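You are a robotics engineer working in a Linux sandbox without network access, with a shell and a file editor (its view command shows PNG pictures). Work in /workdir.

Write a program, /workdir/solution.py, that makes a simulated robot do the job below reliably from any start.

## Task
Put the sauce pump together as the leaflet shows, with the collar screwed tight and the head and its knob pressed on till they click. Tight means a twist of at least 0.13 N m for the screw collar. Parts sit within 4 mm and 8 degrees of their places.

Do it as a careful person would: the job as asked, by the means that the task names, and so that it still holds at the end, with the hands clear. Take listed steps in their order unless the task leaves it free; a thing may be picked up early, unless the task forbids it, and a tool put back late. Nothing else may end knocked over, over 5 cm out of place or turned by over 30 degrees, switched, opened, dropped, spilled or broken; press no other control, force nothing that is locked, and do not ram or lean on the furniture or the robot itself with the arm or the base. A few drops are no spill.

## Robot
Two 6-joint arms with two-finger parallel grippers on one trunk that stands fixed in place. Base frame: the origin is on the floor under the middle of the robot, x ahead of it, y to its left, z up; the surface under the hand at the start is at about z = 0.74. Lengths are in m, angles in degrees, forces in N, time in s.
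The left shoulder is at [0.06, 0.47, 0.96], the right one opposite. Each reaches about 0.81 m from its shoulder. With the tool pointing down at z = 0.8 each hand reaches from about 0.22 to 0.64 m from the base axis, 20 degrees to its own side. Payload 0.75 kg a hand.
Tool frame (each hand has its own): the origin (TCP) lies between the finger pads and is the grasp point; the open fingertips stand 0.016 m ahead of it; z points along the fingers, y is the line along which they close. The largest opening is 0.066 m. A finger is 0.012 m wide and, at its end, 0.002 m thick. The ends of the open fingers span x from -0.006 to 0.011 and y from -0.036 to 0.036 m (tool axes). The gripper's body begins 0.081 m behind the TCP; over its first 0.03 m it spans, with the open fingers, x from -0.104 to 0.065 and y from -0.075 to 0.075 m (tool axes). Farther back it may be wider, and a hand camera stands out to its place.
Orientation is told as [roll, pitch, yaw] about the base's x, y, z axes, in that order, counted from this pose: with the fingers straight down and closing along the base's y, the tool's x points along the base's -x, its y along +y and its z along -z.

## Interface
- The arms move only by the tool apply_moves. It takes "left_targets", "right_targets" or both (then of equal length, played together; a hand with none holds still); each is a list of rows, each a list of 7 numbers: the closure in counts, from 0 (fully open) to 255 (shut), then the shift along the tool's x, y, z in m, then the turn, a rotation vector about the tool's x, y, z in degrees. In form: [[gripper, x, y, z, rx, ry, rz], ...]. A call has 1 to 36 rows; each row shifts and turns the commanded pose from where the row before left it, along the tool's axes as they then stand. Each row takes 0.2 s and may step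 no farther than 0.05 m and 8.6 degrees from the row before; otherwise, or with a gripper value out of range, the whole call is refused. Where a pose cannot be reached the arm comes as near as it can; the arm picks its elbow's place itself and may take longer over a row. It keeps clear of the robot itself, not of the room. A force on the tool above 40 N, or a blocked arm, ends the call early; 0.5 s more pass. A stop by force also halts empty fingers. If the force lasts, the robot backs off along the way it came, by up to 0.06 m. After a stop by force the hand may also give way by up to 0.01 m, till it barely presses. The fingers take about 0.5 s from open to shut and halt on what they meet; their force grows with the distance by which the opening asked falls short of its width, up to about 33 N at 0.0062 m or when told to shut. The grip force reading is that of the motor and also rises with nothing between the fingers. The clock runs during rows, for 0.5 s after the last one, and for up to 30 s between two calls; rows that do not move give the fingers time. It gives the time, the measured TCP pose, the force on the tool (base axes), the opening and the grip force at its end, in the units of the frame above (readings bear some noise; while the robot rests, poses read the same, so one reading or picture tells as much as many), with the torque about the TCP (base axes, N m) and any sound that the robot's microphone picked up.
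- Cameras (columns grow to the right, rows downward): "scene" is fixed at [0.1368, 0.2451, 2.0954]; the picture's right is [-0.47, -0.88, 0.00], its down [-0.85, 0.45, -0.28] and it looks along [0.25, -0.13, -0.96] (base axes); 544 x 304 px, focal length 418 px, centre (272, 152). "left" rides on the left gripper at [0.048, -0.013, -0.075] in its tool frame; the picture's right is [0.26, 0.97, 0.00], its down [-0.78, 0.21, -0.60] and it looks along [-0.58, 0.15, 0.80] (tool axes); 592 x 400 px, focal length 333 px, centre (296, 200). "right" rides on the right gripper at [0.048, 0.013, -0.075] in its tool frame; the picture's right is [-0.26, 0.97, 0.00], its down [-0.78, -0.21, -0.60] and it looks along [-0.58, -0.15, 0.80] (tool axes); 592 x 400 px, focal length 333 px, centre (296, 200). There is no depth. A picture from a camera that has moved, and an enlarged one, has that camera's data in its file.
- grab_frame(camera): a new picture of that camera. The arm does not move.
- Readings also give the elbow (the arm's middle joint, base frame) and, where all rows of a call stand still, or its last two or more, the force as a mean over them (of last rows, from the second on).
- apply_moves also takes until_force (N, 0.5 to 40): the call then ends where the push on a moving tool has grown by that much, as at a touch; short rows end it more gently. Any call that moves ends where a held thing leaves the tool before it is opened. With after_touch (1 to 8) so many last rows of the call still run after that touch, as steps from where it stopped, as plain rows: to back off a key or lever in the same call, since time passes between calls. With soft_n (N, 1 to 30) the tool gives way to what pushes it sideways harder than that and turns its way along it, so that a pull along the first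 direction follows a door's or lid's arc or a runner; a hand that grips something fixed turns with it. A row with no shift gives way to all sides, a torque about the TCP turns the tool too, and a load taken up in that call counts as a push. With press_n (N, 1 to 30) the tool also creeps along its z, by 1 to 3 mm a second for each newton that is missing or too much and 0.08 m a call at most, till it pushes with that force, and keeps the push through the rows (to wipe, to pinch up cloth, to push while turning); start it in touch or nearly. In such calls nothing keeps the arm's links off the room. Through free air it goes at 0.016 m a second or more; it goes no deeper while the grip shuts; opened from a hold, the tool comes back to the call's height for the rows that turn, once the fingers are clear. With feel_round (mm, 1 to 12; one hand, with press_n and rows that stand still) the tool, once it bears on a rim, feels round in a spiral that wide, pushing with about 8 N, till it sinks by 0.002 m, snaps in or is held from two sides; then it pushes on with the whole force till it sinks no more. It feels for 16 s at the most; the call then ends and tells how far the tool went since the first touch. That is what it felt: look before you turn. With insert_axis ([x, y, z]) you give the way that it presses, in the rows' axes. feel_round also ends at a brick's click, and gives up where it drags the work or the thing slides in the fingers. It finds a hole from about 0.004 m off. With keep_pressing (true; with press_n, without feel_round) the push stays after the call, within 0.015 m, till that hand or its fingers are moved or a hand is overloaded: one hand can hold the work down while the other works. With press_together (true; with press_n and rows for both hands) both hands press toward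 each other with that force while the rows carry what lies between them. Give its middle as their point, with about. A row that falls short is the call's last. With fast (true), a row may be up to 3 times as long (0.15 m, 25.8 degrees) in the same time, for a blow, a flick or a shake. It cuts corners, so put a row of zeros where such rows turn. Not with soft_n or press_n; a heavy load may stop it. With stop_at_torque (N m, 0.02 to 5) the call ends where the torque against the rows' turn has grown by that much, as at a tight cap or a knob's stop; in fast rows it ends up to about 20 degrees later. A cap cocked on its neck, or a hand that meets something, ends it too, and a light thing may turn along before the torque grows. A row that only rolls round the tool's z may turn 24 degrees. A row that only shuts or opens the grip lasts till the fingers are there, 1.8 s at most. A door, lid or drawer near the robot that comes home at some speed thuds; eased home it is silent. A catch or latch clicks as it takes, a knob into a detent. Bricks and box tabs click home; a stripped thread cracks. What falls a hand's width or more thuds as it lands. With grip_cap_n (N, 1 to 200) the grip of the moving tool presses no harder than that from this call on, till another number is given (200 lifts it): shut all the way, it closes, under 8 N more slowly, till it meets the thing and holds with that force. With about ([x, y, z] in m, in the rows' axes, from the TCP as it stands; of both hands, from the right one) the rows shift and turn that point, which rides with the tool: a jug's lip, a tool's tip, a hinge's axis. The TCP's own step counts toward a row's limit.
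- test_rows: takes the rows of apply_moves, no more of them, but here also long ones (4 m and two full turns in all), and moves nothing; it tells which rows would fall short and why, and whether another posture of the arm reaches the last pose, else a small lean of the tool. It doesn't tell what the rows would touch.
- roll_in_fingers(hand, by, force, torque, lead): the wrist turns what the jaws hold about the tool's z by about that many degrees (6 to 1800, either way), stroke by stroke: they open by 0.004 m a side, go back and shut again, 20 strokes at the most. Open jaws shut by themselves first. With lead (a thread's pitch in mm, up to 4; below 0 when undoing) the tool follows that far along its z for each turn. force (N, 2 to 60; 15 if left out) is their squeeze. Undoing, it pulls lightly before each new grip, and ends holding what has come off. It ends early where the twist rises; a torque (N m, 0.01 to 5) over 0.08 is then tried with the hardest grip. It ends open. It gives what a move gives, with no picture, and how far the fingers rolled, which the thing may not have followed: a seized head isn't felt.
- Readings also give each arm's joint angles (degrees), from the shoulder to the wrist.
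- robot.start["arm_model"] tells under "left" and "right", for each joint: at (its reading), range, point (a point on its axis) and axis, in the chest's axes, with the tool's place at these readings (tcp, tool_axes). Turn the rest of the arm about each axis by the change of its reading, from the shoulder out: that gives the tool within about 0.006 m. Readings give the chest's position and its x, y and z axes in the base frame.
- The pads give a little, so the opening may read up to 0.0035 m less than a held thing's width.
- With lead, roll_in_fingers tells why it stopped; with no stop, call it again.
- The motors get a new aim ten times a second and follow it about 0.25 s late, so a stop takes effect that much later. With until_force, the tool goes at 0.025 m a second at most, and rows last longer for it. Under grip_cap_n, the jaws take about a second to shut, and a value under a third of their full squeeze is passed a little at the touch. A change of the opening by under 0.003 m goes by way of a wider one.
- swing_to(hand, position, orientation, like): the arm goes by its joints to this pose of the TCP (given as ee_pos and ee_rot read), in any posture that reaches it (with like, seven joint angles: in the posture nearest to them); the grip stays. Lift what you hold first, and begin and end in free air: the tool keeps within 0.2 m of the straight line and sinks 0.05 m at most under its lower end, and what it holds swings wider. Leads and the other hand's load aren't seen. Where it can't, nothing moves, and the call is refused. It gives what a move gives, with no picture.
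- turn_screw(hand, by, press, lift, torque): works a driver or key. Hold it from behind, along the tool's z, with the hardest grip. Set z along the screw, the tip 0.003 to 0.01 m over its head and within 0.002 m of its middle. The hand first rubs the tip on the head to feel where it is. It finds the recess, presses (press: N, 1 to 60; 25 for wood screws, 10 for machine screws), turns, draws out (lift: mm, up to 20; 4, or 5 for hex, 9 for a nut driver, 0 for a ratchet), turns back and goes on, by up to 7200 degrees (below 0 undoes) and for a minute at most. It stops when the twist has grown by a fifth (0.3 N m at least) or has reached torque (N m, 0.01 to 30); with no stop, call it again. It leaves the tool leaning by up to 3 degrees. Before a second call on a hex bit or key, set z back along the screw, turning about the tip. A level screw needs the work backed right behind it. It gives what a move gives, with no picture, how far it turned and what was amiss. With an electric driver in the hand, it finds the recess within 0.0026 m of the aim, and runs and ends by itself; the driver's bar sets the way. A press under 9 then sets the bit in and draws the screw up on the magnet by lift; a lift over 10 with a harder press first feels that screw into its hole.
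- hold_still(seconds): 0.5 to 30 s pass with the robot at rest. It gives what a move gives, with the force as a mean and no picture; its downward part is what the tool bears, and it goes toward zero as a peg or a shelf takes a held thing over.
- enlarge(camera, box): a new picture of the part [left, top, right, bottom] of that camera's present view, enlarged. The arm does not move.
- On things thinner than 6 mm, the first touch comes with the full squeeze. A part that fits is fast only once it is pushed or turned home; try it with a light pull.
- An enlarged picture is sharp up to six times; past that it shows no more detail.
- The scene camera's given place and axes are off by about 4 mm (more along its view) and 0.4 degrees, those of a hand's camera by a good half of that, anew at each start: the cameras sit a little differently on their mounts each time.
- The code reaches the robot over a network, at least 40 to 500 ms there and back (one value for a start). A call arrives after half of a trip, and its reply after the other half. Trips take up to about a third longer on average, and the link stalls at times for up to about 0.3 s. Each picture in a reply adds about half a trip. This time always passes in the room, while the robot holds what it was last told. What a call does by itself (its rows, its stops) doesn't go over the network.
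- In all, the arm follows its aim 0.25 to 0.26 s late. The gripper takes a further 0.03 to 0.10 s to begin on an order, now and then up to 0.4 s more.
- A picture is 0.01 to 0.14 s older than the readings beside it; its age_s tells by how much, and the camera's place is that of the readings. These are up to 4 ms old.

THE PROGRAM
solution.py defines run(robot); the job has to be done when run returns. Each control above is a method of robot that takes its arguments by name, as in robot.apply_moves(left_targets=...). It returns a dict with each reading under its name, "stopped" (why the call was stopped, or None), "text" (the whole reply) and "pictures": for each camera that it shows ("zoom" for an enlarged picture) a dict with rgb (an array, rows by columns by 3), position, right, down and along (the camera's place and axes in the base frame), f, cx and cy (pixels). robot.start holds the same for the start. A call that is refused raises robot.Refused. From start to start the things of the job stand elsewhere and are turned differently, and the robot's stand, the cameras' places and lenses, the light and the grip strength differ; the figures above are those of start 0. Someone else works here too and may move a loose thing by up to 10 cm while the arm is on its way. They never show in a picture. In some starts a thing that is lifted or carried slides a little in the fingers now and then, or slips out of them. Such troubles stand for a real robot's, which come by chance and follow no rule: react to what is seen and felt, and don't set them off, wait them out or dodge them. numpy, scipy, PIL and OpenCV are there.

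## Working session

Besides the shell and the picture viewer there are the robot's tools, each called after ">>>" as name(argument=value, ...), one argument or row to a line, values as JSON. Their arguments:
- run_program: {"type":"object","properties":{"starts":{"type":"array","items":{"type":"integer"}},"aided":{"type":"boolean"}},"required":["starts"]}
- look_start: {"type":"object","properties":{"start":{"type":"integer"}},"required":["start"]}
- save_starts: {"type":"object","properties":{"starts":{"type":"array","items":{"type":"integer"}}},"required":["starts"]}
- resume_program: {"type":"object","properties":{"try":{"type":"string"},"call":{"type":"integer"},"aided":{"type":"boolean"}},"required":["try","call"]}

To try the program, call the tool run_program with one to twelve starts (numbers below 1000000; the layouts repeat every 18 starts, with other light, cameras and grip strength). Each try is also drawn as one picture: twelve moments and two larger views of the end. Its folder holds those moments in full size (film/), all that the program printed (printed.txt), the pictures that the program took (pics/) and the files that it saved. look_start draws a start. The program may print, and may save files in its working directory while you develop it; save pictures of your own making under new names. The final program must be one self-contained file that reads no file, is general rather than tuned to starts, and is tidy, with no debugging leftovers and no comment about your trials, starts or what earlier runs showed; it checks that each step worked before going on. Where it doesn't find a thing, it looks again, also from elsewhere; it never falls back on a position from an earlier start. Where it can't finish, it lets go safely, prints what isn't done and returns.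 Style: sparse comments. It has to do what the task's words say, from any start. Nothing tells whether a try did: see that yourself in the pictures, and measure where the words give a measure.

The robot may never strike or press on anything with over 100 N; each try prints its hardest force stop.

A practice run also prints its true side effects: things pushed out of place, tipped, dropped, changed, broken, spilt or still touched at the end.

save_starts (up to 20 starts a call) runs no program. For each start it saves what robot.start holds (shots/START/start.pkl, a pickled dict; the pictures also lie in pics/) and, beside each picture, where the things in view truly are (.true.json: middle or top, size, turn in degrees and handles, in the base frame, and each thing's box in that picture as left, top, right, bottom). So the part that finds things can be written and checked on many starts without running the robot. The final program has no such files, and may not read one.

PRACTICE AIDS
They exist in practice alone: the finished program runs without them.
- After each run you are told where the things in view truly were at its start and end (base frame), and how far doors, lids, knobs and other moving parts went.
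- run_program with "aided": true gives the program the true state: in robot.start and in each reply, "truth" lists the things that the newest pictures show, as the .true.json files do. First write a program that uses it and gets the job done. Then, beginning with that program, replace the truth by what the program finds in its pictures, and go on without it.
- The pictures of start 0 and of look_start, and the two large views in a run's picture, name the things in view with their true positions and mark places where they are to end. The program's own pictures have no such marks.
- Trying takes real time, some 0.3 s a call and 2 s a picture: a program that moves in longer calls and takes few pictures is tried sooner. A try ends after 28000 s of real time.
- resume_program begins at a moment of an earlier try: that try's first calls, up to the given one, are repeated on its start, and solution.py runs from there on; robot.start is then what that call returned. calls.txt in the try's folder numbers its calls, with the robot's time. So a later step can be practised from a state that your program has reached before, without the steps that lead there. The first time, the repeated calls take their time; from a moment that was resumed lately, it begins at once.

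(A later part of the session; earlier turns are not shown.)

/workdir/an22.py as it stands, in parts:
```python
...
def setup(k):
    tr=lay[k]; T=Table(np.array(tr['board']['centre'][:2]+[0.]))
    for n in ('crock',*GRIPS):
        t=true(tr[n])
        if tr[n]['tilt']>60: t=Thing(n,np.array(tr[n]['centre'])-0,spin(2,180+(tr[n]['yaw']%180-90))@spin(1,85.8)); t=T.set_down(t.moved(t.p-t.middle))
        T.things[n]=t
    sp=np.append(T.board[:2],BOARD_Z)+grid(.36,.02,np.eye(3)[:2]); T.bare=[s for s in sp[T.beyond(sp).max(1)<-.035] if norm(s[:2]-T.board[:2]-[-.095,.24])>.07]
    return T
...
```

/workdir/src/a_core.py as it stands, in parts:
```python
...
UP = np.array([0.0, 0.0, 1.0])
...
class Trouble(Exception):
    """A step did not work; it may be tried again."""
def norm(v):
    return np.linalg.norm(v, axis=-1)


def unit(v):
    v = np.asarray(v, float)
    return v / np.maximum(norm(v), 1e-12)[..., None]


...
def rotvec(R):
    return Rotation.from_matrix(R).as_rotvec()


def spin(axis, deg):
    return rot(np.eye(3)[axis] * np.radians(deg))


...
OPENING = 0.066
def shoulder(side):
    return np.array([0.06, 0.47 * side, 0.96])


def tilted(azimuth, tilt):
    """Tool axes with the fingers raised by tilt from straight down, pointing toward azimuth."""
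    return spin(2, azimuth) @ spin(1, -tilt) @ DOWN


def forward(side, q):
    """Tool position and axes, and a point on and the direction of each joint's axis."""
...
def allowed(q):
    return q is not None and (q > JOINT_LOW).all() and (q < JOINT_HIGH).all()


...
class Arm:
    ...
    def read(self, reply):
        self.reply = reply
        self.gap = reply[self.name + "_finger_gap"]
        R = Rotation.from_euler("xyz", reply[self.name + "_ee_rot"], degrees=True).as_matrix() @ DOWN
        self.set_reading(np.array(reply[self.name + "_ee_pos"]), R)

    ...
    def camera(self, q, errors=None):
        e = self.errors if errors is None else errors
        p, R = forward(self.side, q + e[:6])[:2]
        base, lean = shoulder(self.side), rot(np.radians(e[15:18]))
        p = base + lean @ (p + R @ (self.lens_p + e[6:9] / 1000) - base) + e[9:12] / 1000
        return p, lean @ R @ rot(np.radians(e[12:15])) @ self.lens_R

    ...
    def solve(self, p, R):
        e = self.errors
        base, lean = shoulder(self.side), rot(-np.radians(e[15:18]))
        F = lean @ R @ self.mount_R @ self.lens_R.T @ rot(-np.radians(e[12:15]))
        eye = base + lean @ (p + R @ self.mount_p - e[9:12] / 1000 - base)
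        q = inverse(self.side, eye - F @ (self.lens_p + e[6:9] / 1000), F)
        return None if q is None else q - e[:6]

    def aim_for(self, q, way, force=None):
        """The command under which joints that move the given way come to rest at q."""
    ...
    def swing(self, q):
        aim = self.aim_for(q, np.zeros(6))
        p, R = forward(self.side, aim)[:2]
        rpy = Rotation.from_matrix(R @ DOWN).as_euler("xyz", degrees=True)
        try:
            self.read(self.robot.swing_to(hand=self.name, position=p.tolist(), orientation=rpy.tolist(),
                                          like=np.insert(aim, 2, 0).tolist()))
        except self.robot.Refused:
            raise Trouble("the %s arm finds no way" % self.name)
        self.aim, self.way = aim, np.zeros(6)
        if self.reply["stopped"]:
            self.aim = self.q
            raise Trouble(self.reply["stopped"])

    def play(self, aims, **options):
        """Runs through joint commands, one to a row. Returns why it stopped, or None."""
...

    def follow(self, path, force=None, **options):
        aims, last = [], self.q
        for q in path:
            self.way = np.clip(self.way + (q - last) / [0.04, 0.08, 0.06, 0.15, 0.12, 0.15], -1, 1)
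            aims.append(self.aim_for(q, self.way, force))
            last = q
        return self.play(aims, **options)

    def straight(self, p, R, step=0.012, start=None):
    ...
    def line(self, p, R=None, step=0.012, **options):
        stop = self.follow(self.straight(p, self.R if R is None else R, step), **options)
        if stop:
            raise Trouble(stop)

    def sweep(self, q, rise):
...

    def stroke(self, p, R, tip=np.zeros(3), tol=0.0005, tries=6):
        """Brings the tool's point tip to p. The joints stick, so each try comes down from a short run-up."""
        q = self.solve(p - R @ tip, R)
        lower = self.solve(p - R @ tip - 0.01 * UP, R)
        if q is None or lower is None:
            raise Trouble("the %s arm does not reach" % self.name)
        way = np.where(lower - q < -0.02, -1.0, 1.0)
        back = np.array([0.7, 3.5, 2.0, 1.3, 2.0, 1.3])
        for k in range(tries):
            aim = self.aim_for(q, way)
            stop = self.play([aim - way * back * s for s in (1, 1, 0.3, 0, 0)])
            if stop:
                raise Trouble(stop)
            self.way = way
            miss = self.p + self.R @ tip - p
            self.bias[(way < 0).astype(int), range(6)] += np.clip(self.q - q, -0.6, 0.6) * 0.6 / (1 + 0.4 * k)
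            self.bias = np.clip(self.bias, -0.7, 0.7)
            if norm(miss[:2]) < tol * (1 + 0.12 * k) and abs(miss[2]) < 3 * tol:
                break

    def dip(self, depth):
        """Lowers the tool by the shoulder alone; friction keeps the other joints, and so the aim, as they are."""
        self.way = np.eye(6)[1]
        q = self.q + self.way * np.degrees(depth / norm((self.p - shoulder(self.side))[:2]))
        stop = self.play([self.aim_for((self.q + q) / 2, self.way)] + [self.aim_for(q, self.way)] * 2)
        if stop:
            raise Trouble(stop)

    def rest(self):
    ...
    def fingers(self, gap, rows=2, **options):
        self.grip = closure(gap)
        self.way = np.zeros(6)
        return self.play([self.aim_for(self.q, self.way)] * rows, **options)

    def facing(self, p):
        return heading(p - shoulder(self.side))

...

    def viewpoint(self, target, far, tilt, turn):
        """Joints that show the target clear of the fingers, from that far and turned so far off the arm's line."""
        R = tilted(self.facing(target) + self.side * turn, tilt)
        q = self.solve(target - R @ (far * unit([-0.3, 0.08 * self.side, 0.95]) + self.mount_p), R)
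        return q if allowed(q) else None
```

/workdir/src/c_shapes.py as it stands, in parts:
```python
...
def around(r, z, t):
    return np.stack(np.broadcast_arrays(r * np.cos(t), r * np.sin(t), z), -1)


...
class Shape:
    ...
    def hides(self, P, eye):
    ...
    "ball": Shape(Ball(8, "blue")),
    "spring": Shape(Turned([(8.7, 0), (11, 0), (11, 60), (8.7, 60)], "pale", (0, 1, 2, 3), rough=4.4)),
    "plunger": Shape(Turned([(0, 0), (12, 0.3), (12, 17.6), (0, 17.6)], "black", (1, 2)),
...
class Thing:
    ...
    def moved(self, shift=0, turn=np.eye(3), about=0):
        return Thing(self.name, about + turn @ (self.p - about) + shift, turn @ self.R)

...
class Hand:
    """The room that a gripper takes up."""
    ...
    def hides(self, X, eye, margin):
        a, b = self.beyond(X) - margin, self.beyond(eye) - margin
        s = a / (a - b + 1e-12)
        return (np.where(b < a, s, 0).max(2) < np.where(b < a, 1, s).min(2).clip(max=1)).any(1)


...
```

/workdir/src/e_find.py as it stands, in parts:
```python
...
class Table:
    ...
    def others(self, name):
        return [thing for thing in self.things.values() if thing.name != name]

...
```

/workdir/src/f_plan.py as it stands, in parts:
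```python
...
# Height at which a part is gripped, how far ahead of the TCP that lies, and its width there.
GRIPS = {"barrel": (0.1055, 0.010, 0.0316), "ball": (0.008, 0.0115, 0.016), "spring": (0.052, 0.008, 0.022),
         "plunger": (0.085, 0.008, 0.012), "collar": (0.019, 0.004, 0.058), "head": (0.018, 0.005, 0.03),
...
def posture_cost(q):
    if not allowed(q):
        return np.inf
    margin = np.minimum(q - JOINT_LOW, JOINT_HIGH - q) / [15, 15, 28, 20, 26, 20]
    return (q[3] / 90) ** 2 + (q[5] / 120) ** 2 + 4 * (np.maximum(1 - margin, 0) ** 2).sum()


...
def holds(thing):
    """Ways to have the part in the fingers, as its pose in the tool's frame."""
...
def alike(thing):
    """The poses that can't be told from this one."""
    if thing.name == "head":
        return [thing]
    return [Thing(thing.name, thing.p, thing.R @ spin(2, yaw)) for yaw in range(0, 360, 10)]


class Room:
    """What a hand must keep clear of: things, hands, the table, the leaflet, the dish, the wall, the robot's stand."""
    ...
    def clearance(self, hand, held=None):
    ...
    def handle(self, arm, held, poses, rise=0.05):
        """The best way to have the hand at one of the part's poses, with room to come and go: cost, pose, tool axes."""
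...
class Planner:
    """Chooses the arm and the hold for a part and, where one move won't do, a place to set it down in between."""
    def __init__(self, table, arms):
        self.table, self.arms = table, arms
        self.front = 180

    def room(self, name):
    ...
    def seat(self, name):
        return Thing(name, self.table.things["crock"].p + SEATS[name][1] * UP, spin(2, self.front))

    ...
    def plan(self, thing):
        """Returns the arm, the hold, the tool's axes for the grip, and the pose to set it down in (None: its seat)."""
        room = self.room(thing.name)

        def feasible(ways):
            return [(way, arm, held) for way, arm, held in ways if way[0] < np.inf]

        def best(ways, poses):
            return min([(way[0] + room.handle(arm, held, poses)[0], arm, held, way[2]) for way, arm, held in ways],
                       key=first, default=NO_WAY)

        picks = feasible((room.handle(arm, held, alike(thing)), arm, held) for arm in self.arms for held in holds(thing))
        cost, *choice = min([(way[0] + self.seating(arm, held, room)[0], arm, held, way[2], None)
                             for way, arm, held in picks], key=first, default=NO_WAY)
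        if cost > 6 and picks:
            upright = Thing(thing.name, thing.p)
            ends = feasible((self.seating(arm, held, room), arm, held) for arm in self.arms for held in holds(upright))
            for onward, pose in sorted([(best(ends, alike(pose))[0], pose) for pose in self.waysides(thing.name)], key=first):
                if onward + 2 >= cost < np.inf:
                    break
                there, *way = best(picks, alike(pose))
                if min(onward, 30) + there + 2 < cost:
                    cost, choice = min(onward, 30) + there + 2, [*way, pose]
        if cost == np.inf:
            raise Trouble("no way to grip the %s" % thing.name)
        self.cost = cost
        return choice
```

>>> run_program(
  starts=[0,1,4,9],
  aided=true,
)

```text
start 0: the program ran to its end; ended at 173 s after 110 calls; force stops 0; side effects: none; picture: runs/030_start0/film.png
truly, at the start (base frame, m): pump barrel middle [0.628, -0.06, 0.806], turned 132.0 degrees; valve ball middle [0.549, 0.345, 0.758], turned -34.0 degrees; pump spring middle [0.343, 0.125, 0.77], turned -33.0 degrees; pump plunger middle [0.535, 0.25, 0.8], turned -90.0 degrees; screw collar middle [0.525, 0.169, 0.771], turned -20.0 degrees; pump head middle [0.507, -0.213, 0.768], turned -5.0 degrees; push knob middle [0.353, 0.001, 0.75], turned 101.0 degrees; sauce crock middle [0.505, 0.01, 0.804], turned -90.0 degrees; green prep board middle [0.535, 0.01, 0.749], turned -90.0 degrees; brown drumette middle [0.47, -0.438, 0.758], turned -176.0 degrees
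truly, at the end (base frame, m): pump barrel middle [0.628, -0.06, 0.806], turned 132.0 degrees; valve ball middle [0.549, 0.345, 0.758], turned -34.0 degrees; pump spring middle [0.343, 0.125, 0.77], turned -33.0 degrees; pump plunger middle [0.535, 0.25, 0.8], turned -90.0 degrees; screw collar middle [0.525, 0.169, 0.771], turned -20.0 degrees; pump head middle [0.507, -0.213, 0.768], turned -5.0 degrees; push knob middle [0.353, 0.001, 0.75], turned 101.0 degrees; sauce crock middle [0.505, 0.01, 0.804], turned -90.0 degrees; green prep board middle [0.535, 0.01, 0.749], turned -90.0 degrees; yellow drumette middle [0.47, -0.499, 0.759], turned -2.0 degrees; leaflet middle [0.818, -0.001, 0.873], turned -91.0 degrees; brown drumette middle [0.47, -0.438, 0.758], turned -176.0 degrees; oblong dish middle [0.47, -0.5, 0.746], turned 180.0 degrees; red drumette middle [0.47, -0.562, 0.758], turned 176.0 degrees; dip tub middle [0.51, -0.7, 0.756], turned -90.0 degrees

start 1: the program ran to its end; ended at 159 s after 110 calls; force stops 0; side effects: none; picture: runs/030_start1/film.png
truly, at the start (base frame, m): pump barrel middle [0.64, 0.273, 0.806], turned 2.0 degrees; valve ball middle [0.406, 0.333, 0.758], turned 142.0 degrees; pump spring middle [0.478, 0.248, 0.78], turned 99.0 degrees; pump plunger middle [0.535, 0.35, 0.8], turned -90.0 degrees; screw collar middle [0.398, -0.173, 0.771], turned -141.0 degrees; pump head middle [0.541, -0.19, 0.768], turned -19.0 degrees; push knob middle [0.586, -0.058, 0.76], turned -31.0 degrees; sauce crock middle [0.505, 0.11, 0.804], turned -90.0 degrees; green prep board middle [0.535, 0.11, 0.749], turned -90.0 degrees
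truly, at the end (base frame, m): pump barrel middle [0.64, 0.273, 0.806], turned 2.0 degrees; valve ball middle [0.406, 0.333, 0.758], turned 142.0 degrees; pump spring middle [0.478, 0.248, 0.78], turned 99.0 degrees; pump plunger middle [0.535, 0.35, 0.8], turned -90.0 degrees; screw collar middle [0.398, -0.173, 0.771], turned -141.0 degrees; pump head middle [0.541, -0.19, 0.768], turned -19.0 degrees; push knob middle [0.586, -0.058, 0.76], turned -31.0 degrees; sauce crock middle [0.505, 0.11, 0.804], turned -90.0 degrees; green prep board middle [0.535, 0.11, 0.749], turned -90.0 degrees; yellow drumette middle [0.47, -0.399, 0.759], turned -2.0 degrees; red drumette middle [0.47, -0.462, 0.758], turned 176.0 degrees; oblong dish middle [0.47, -0.4, 0.746], turned 180.0 degrees; leaflet middle [0.815, 0.241, 0.873], turned -88.0 degrees; brown drumette middle [0.47, -0.338, 0.758], turned -176.0 degrees; dip tub middle [0.51, -0.6, 0.756], turned -90.0 degrees

start 4: the program ran to its end; ended at 157 s after 110 calls; force stops 0; side effects: none; picture: runs/030_start4/film.png
truly, at the start (base frame, m): pump barrel middle [0.515, 0.283, 0.806], turned 50.0 degrees; valve ball middle [0.42, 0.13, 0.758], turned 9.0 degrees; pump spring middle [0.335, 0.234, 0.77], turned -115.0 degrees; pump plunger middle [0.535, 0.35, 0.8], turned -90.0 degrees; screw collar middle [0.415, -0.011, 0.771], turned 47.0 degrees; pump head middle [0.341, -0.103, 0.758], turned -7.0 degrees; push knob middle [0.409, -0.149, 0.76], turned 142.0 degrees; sauce crock middle [0.505, 0.11, 0.804], turned -90.0 degrees; green prep board middle [0.535, 0.11, 0.749], turned -90.0 degrees; brown drumette middle [0.47, -0.338, 0.758], turned -176.0 degrees; yellow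 drumette middle [0.47, -0.399, 0.759], turned -2.0 degrees; oblong dish middle [0.47, -0.4, 0.746], turned -180.0 degrees
truly, at the end (base frame, m): pump barrel middle [0.515, 0.283, 0.806], turned 50.0 degrees; valve ball middle [0.42, 0.13, 0.758], turned 9.0 degrees; pump spring middle [0.335, 0.234, 0.77], turned -115.0 degrees; pump plunger middle [0.535, 0.35, 0.8], turned -90.0 degrees; screw collar middle [0.415, -0.011, 0.771], turned 47.0 degrees; pump head middle [0.341, -0.103, 0.758], turned -7.0 degrees; push knob middle [0.409, -0.149, 0.76], turned 142.0 degrees; sauce crock middle [0.505, 0.11, 0.804], turned -90.0 degrees; green prep board middle [0.535, 0.11, 0.749], turned -90.0 degrees; leaflet middle [0.808, 0.12, 0.873], turned -90.0 degrees; yellow drumette middle [0.47, -0.399, 0.759], turned -2.0 degrees; red drumette middle [0.47, -0.462, 0.758], turned 176.0 degrees; oblong dish middle [0.47, -0.4, 0.746], turned -180.0 degrees; brown drumette middle [0.47, -0.338, 0.758], turned -176.0 degrees; dip tub middle [0.51, -0.6, 0.756], turned -90.0 degrees

start 9: the program ran to its end; ended at 174 s after 110 calls; force stops 0; side effects: none; picture: runs/030_start9/film.png
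truly, at the start (base frame, m): pump barrel middle [0.299, 0.125, 0.76], turned 97.0 degrees; valve ball middle [0.611, 0.348, 0.758], turned -156.0 degrees; pump spring middle [0.353, 0.215, 0.77], turned -63.0 degrees; pump plunger middle [0.535, 0.45, 0.8], turned -90.0 degrees; screw collar middle [0.644, 0.123, 0.771], turned -150.0 degrees; pump head middle [0.547, 0.027, 0.768], turned -88.0 degrees; push knob middle [0.572, -0.066, 0.76], turned 158.0 degrees; sauce crock middle [0.505, 0.21, 0.804], turned -90.0 degrees; leaflet middle [0.664, -0.68, 0.873], turned -90.0 degrees; green prep board middle [0.535, 0.21, 0.749], turned -90.0 degrees; red drumette middle [0.47, -0.362, 0.758], turned 176.0 degrees
truly, at the end (base frame, m): pump barrel middle [0.299, 0.125, 0.76], turned 97.0 degrees; valve ball middle [0.611, 0.348, 0.758], turned -156.0 degrees; pump spring middle [0.353, 0.215, 0.77], turned -63.0 degrees; pump plunger middle [0.535, 0.45, 0.8], turned -90.0 degrees; screw collar middle [0.644, 0.123, 0.771], turned -150.0 degrees; pump head middle [0.547, 0.027, 0.768], turned -88.0 degrees; push knob middle [0.572, -0.066, 0.76], turned 158.0 degrees; sauce crock middle [0.505, 0.21, 0.804], turned -90.0 degrees; green prep board middle [0.535, 0.21, 0.749], turned -90.0 degrees; brown drumette middle [0.47, -0.238, 0.758], turned -176.0 degrees; red drumette middle [0.47, -0.362, 0.758], turned 176.0 degrees; dip tub middle [0.51, -0.5, 0.756], turned -90.0 degrees; oblong dish middle [0.47, -0.3, 0.746], turned 180.0 degrees; leaflet middle [0.815, 0.21, 0.873], turned -90.0 degrees
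```

```bash
cd /workdir && python3 - <<'E'
import pickle,glob,numpy as np
np.set_printoptions(precision=2,suppress=True)
L=[e for f in glob.glob('runs/030_*/x.pkl') for e in pickle.load(open(f,'rb'))]
for m in range(3):
    for k in ['stroke',0,1,2,3,4,5,'dip']:
        v=np.array([e[2] for e in L if e[0]==m and e[1]==k])*1000; d=np.hypot(v[:,0],v[:,1])
        print(m,k,'rms xy %.2f  p<.5 %.2f  max %.1f  z %.1f+-%.1f mean'%(np.sqrt((d**2).mean()),(d<.5).mean(),d.max(),v[:,2].mean(),v[:,2].std()),v[:,:2].mean(0))
E
```

```text
0 stroke rms xy 1.18  p<.5 0.19  max 2.3  z -0.4+-1.2 mean [-0.    0.17]
0 0 rms xy 1.11  p<.5 0.31  max 2.2  z -0.8+-1.6 mean [-0.2   0.46]
0 1 rms xy 0.96  p<.5 0.50  max 2.2  z -0.6+-1.9 mean [-0.21  0.3 ]
0 2 rms xy 0.48  p<.5 0.69  max 0.8  z -0.2+-2.2 mean [-0.05  0.16]
0 3 rms xy 0.46  p<.5 0.69  max 0.9  z 0.0+-2.6 mean [-0.06 -0.01]
0 4 rms xy 0.50  p<.5 0.69  max 0.9  z 0.1+-2.8 mean [-0.05 -0.07]
0 5 rms xy 0.43  p<.5 0.75  max 0.8  z 0.2+-3.6 mean [-0.02 -0.09]
0 dip rms xy 2.23  p<.5 0.00  max 3.5  z -13.1+-1.7 mean [-1.38  1.53]
1 stroke rms xy 1.07  p<.5 0.19  max 2.1  z 0.3+-0.8 mean [0.02 0.05]
1 0 rms xy 1.17  p<.5 0.12  max 1.8  z 0.0+-0.7 mean [-0.32  0.37]
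1 1 rms xy 0.88  p<.5 0.38  max 1.6  z 0.3+-0.8 mean [-0.27  0.19]
1 2 rms xy 0.68  p<.5 0.56  max 1.4  z 0.7+-1.4 mean [-0.12  0.06]
1 3 rms xy 0.71  p<.5 0.44  max 1.4  z 0.8+-1.4 mean [-0.16  0.15]
1 4 rms xy 0.59  p<.5 0.75  max 1.5  z 1.1+-1.9 mean [-0.12  0.08]
1 5 rms xy 0.54  p<.5 0.75  max 1.5  z 1.3+-1.9 mean [-0.12  0.07]
1 dip rms xy 1.64  p<.5 0.00  max 2.3  z -12.5+-1.7 mean [-1.13  1.05]
2 stroke rms xy 0.98  p<.5 0.25  max 1.9  z 0.3+-1.4 mean [ 0.17 -0.11]
2 0 rms xy 0.93  p<.5 0.31  max 1.6  z -0.1+-2.2 mean [-0.41  0.3 ]
2 1 rms xy 0.80  p<.5 0.31  max 1.6  z 0.3+-2.5 mean [-0.33  0.21]
2 2 rms xy 0.73  p<.5 0.50  max 1.6  z 0.6+-2.6 mean [-0.27  0.26]
2 3 rms xy 0.67  p<.5 0.44  max 1.2  z 0.8+-2.7 mean [-0.28  0.22]
2 4 rms xy 0.63  p<.5 0.62  max 1.2  z 1.1+-2.8 mean [-0.25  0.17]
2 5 rms xy 0.65  p<.5 0.56  max 1.4  z 1.4+-3.0 mean [-0.27  0.15]
2 dip rms xy 1.78  p<.5 0.00  max 2.5  z -12.9+-1.9 mean [-1.27  1.13]
```

```bash
cd /workdir && cat > an27.py <<'E'
exec(open('an22.py').read().split("if __name__")[0])
T=setup(12); P=Planner(T,arms); k0=T.things['knob']
for n in ORDER[:-1]:
    T.stack.append(n); T.things[n]=P.seat(n)
    if n in('ball','spring'): del T.things[n]
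room=Room(T,T.others('knob'))
if sys.argv[1]=='0':
  for dx in (.04,.02,0,-.02):
    s='%5.2f '%dx
    for dy in np.arange(.08,-.101,-.02):
        t=k0.moved([dx,dy,0]); c=min((room.handle(a,h,alike(t))[0],a.name[0]) for a in arms for h in holds(t))
        s+=' %s%4.1f'%(c[1],c[0])
    print(s,flush=True)
else:
  arm=arms[0]
  for d in range(0,360,30):
    D=around(1,0,np.radians(d)); out=[]
    for az,tilt,roll in product(range(-75,76,15),range(15,66,10),range(0,360,30)):
        R=tilted(arm.facing(k0.p)+az,tilt)@spin(2,roll)
        ps=[k0.p+s*D+.007*UP-.016*R[:,2] for s in (-.03,0,.03)]
        c=max(posture_cost(arm.solve(p,R)) for p in ps)
        if c<6:
            cl=min(room.clearance(Hand(1,p,R,0)) for p in ps)
            if cl>.003: out.append((round(cl*1000),round(float(c),1),az,tilt,roll,round(float(R[:,2]@D),2)))
    print(d,len(out),sorted(out)[::-1][:3],flush=True)
E
(OMP_NUM_THREADS=1 python3 an27.py 0 > /tmp/a0 &  OMP_NUM_THREADS=1 python3 an27.py 1 > /tmp/a1; wait); cat /tmp/a0 /tmp/a1
```

```text
 0.04  l 1.9 l 3.8 l inf l inf l inf l inf l inf l inf l inf l inf
 0.02  l 2.5 l 4.5 l inf l inf l inf l inf l inf l inf l inf r13.4
 0.00  l 2.1 l 4.1 l 8.5 l inf l inf l inf l inf l inf r 8.8 r 4.6
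-0.02  l 3.1 l inf l inf l inf l inf l inf l inf r 7.5 r 4.4 r 3.0
0 0 []
30 0 []
60 0 []
90 0 []
120 0 []
150 0 []
180 0 []
210 0 []
240 0 []
270 0 []
300 0 []
330 0 []
```

```bash
cd /workdir && cat > an28.py <<'E'
exec(open('an22.py').read().split("if __name__")[0])
T=setup(12); P=Planner(T,arms); k0=T.things['knob']
if sys.argv[1]=='1':
  for n in ORDER[:-1]:
    T.stack.append(n); T.things[n]=P.seat(n)
    if n in('ball','spring'): del T.things[n]
room=Room(T,T.others('knob')); arm=arms[0]
for name,off in [('top',[0,0,.02]),('+y',[0,.025,.009]),('-y',[0,-.025,.009]),('+x',[.025,0,.009]),('+x-y',[.018,-.018,.009]),('+x+y',[.018,.018,.009])]:
    out=[]
    for az,tilt,roll in product(range(-75,76,10),range(15,76,8),range(0,360,20)):
        R=tilted(arm.facing(k0.p)+az,tilt)@spin(2,roll); p=k0.p+off-.016*R[:,2]
        c=posture_cost(arm.solve(p,R))
        if c<8: out.append((round(room.clearance(Hand(1,p,R,0))*1000),round(float(c),1),az,tilt,roll))
    print(name,len(out),sorted(out)[::-1][:4],flush=True)
E
(OMP_NUM_THREADS=1 python3 an28.py 0 > /tmp/a0 &  OMP_NUM_THREADS=1 python3 an28.py 1 > /tmp/a1; wait); cat /tmp/a0 /tmp/a1
```

```text
top 814 [(10, 5.0, -45, 39, 260), (6, 3.7, -45, 47, 260), (5, 6.5, -45, 39, 140), (5, 3.9, -45, 55, 240)]
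+y 935 [(13, 3.5, -45, 39, 240), (12, 3.1, -45, 47, 240), (10, 4.7, -45, 47, 120), (8, 5.0, -45, 55, 40)]
-y 579 [(-3, 4.2, -35, 39, 260), (-3, 3.0, -35, 47, 300), (-4, 4.2, -35, 39, 320), (-4, 3.7, 15, 31, 20)]
+x 502 [(8, 3.5, -25, 39, 260), (3, 2.5, -25, 47, 260), (2, 4.7, -35, 55, 320), (0, 4.1, 5, 31, 300)]
+x-y 400 [(-1, 4.0, 25, 39, 20), (-2, 2.2, 5, 39, 340), (-2, 2.1, -5, 39, 340), (-3, 3.9, -25, 39, 260)]
+x+y 680 [(12, 3.7, -25, 31, 260), (12, 3.7, -35, 39, 240), (12, 2.8, -35, 47, 240), (9, 3.5, -35, 39, 260)]
top 814 [(6, 5.0, -45, 39, 260), (6, 3.7, -45, 47, 260), (5, 3.9, -45, 55, 240), (4, 3.7, -45, 47, 240)]
+y 935 [(13, 3.5, -45, 39, 240), (12, 3.1, -45, 47, 240), (10, 4.7, -45, 47, 120), (7, 4.7, -45, 39, 140)]
-y 579 [(-3, 4.2, -35, 39, 260), (-3, 3.0, -35, 47, 300), (-4, 4.2, -35, 39, 320), (-4, 3.3, -35, 55, 300)]
+x 502 [(8, 3.5, -25, 39, 260), (3, 2.5, -25, 47, 260), (2, 4.7, -35, 55, 320), (0, 4.1, 5, 31, 300)]
+x-y 400 [(-3, 3.9, -25, 39, 260), (-3, 3.8, -25, 39, 280), (-3, 3.3, -25, 55, 300), (-3, 2.5, -15, 39, 280)]
+x+y 680 [(12, 3.7, -25, 31, 260), (12, 3.7, -35, 39, 240), (12, 2.8, -35, 47, 240), (9, 3.5, -35, 39, 260)]
```

```bash
cd /workdir && python3 - <<'E'
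s=open('src/a_core.py').read()
a=s.index('    def stroke(self'); b=s.index('    def dip(self')
s=s[:a]+'''    def stroke(self, p, R, tip=np.zeros(3)):
        """Brings the tool's point tip near p. The joints stick, so it comes down there from a short run-up."""
        q = self.solve(p - R @ tip, R)
        lower = self.solve(p - R @ tip - 0.01 * UP, R)
        if q is None or lower is None:
            raise Trouble("the %s arm does not reach" % self.name)
        way = np.where(lower - q < -0.02, -1.0, 1.0)
        back = way * [0.7, 3.5, 2.0, 1.3, 2.0, 1.3]
        for k in range(4):
            aim = self.aim_for(q, way)
            self.must(self.play([aim - back * s for s in (1, 1, 0.3, 0, 0)] + [self.aim_for(q, 0 * way)]))
            self.way = 0 * way
            self.bias[(way < 0).astype(int), range(6)] += np.clip(self.q - q, -0.6, 0.6) * 0.35
            self.bias = np.clip(self.bias, -0.7, 0.7)
            if norm(self.p + self.R @ tip - p) < 0.0022 + 0.0003 * k:
                break

    def settle(self, p, tip=np.zeros(3), tol=0.0005):
        """Coaxes the tool's point tip over p, leaving the shoulder stuck where it is."""
        strain = np.zeros(6)
        for k in range(8):
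            point = self.p + self.R @ tip
            if norm((p - point)[:2]) < tol * (1 + 0.08 * k):
                break
            _, _, points, axes = forward(self.side, self.q)
            slack = np.array([0.0002, 0.0002, 0.0012])
            J = np.radians(np.r_[(np.cross(axes, point - points) / slack).T, axes.T[:2] / np.radians(0.7),
                                 np.eye(6) / np.radians([0.4, 0.01, 0.6, 1, 1, 1])])
            step = np.linalg.lstsq(J, np.r_[(p - point) / slack, np.zeros(8)], rcond=None)[0]
            strain = 0.8 * strain + 0.6 * step
            aim = self.aim_for(self.q + step, np.zeros(6))
            self.must(self.play([aim + strain] * 3 + [aim]))

'''+s[b:]
s=s.replace('''        stop = self.play([self.aim_for((self.q + q) / 2, self.way)] + [self.aim_for(q, self.way)] * 2)
        if stop:
            raise Trouble(stop)
''','''        self.must(self.play([self.aim_for((self.q + q) / 2, self.way)] + [self.aim_for(q, self.way)] * 2))

    def drift(self, p, depth):
        """How a point that rides with the tool moves in such a dip."""
        arm = p - shoulder(self.side)
        return depth * (unit(arm * [1, 1, 0]) * arm[2] / norm(arm[:2]) - UP)
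''')
s=s.replace('''        stop = self.follow(self.straight(p, self.R if R is None else R, step), **options)
        if stop:
            raise Trouble(stop)
''','''        self.must(self.follow(self.straight(p, self.R if R is None else R, step), **options))
''')
s=s.replace('''    def follow(self, path''','''    def must(self, stop):
        if stop:
            raise Trouble("the %s arm stopped: %s" % (self.name, stop))

    def follow(self, path''')
s=s.replace('''        if self.reply["stopped"]:
            self.aim = self.q
            raise Trouble(self.reply["stopped"])
''','''        if self.reply["stopped"]:
            self.aim = self.q
        self.must(self.reply["stopped"])
''')
a=s.index('    def viewpoint(self')
s=s[:a]+'''    def viewpoint(self, target, far, tilt, turn, inward=0.3):
        """Joints that show the target from that far, turned so far off the arm's line; inward is toward the fingers."""
        R = tilted(self.facing(target) + self.side * turn, tilt)
        q = self.solve(target - R @ (far * unit([-inward, 0.08 * self.side, 0.95]) + self.mount_p), R)
        return q if allowed(q) else None

    def covers(self, q, X):
        """Which points the camera shows from that posture, with the fingers open."""
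        eye, R = self.camera(q)
        D = (X - eye) @ R
        framed = (abs(D[:, :2]) < D[:, 2:] * [0.82, 0.55]).all(1)
        return framed & ~Hand(self.side, *self.pose(q), OPENING, 2).hides(X, eye, 0.001)
'''
open('src/a_core.py','w').write(s)

s=open('src/c_shapes.py').read()
s=s.replace("[(8.7, 0), (11, 0), (11, 60), (8.7, 60)]","[(8.9, 0), (11.3, 0), (11.3, 60), (8.9, 60)]")
open('src/c_shapes.py','w').write(s)
s=open('src/f_plan.py').read()
s=s.replace('"barrel": (0.1055, 0.010, 0.0316)','"barrel": (0.1065, 0.010, 0.0316)')
s=s.replace('''        self.front = 180
''','''        self.front, self.failed = 180, []
''')
s=s.replace('''        picks = feasible((room.handle(arm, held, alike(thing)), arm, held) for arm in self.arms for held in holds(thing))
''','''        picks = [((cost + 3 * sum(name == thing.name and by is arm and norm(rotvec(R @ S.T)) < 0.2
                                  for name, by, S in self.failed), pose, R), arm, held)
                 for (cost, pose, R), arm, held in feasible((room.handle(arm, held, alike(thing)), arm, held)
                                                            for arm in self.arms for held in holds(thing))]
''')
open('src/f_plan.py','w').write(s)
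E
grep -n "alike\|def plan" src/f_plan.py
```

```text
39:def alike(thing):
117:            return room.handle(arm, held, alike(seat), rise)
133:    def plan(self, thing):
146:                 for (cost, pose, R), arm, held in feasible((room.handle(arm, held, alike(thing)), arm, held)
153:            for onward, pose in sorted([(best(ends, alike(pose))[0], pose) for pose in self.waysides(thing.name)], key=first):
156:                there, *way = best(picks, alike(pose))
```

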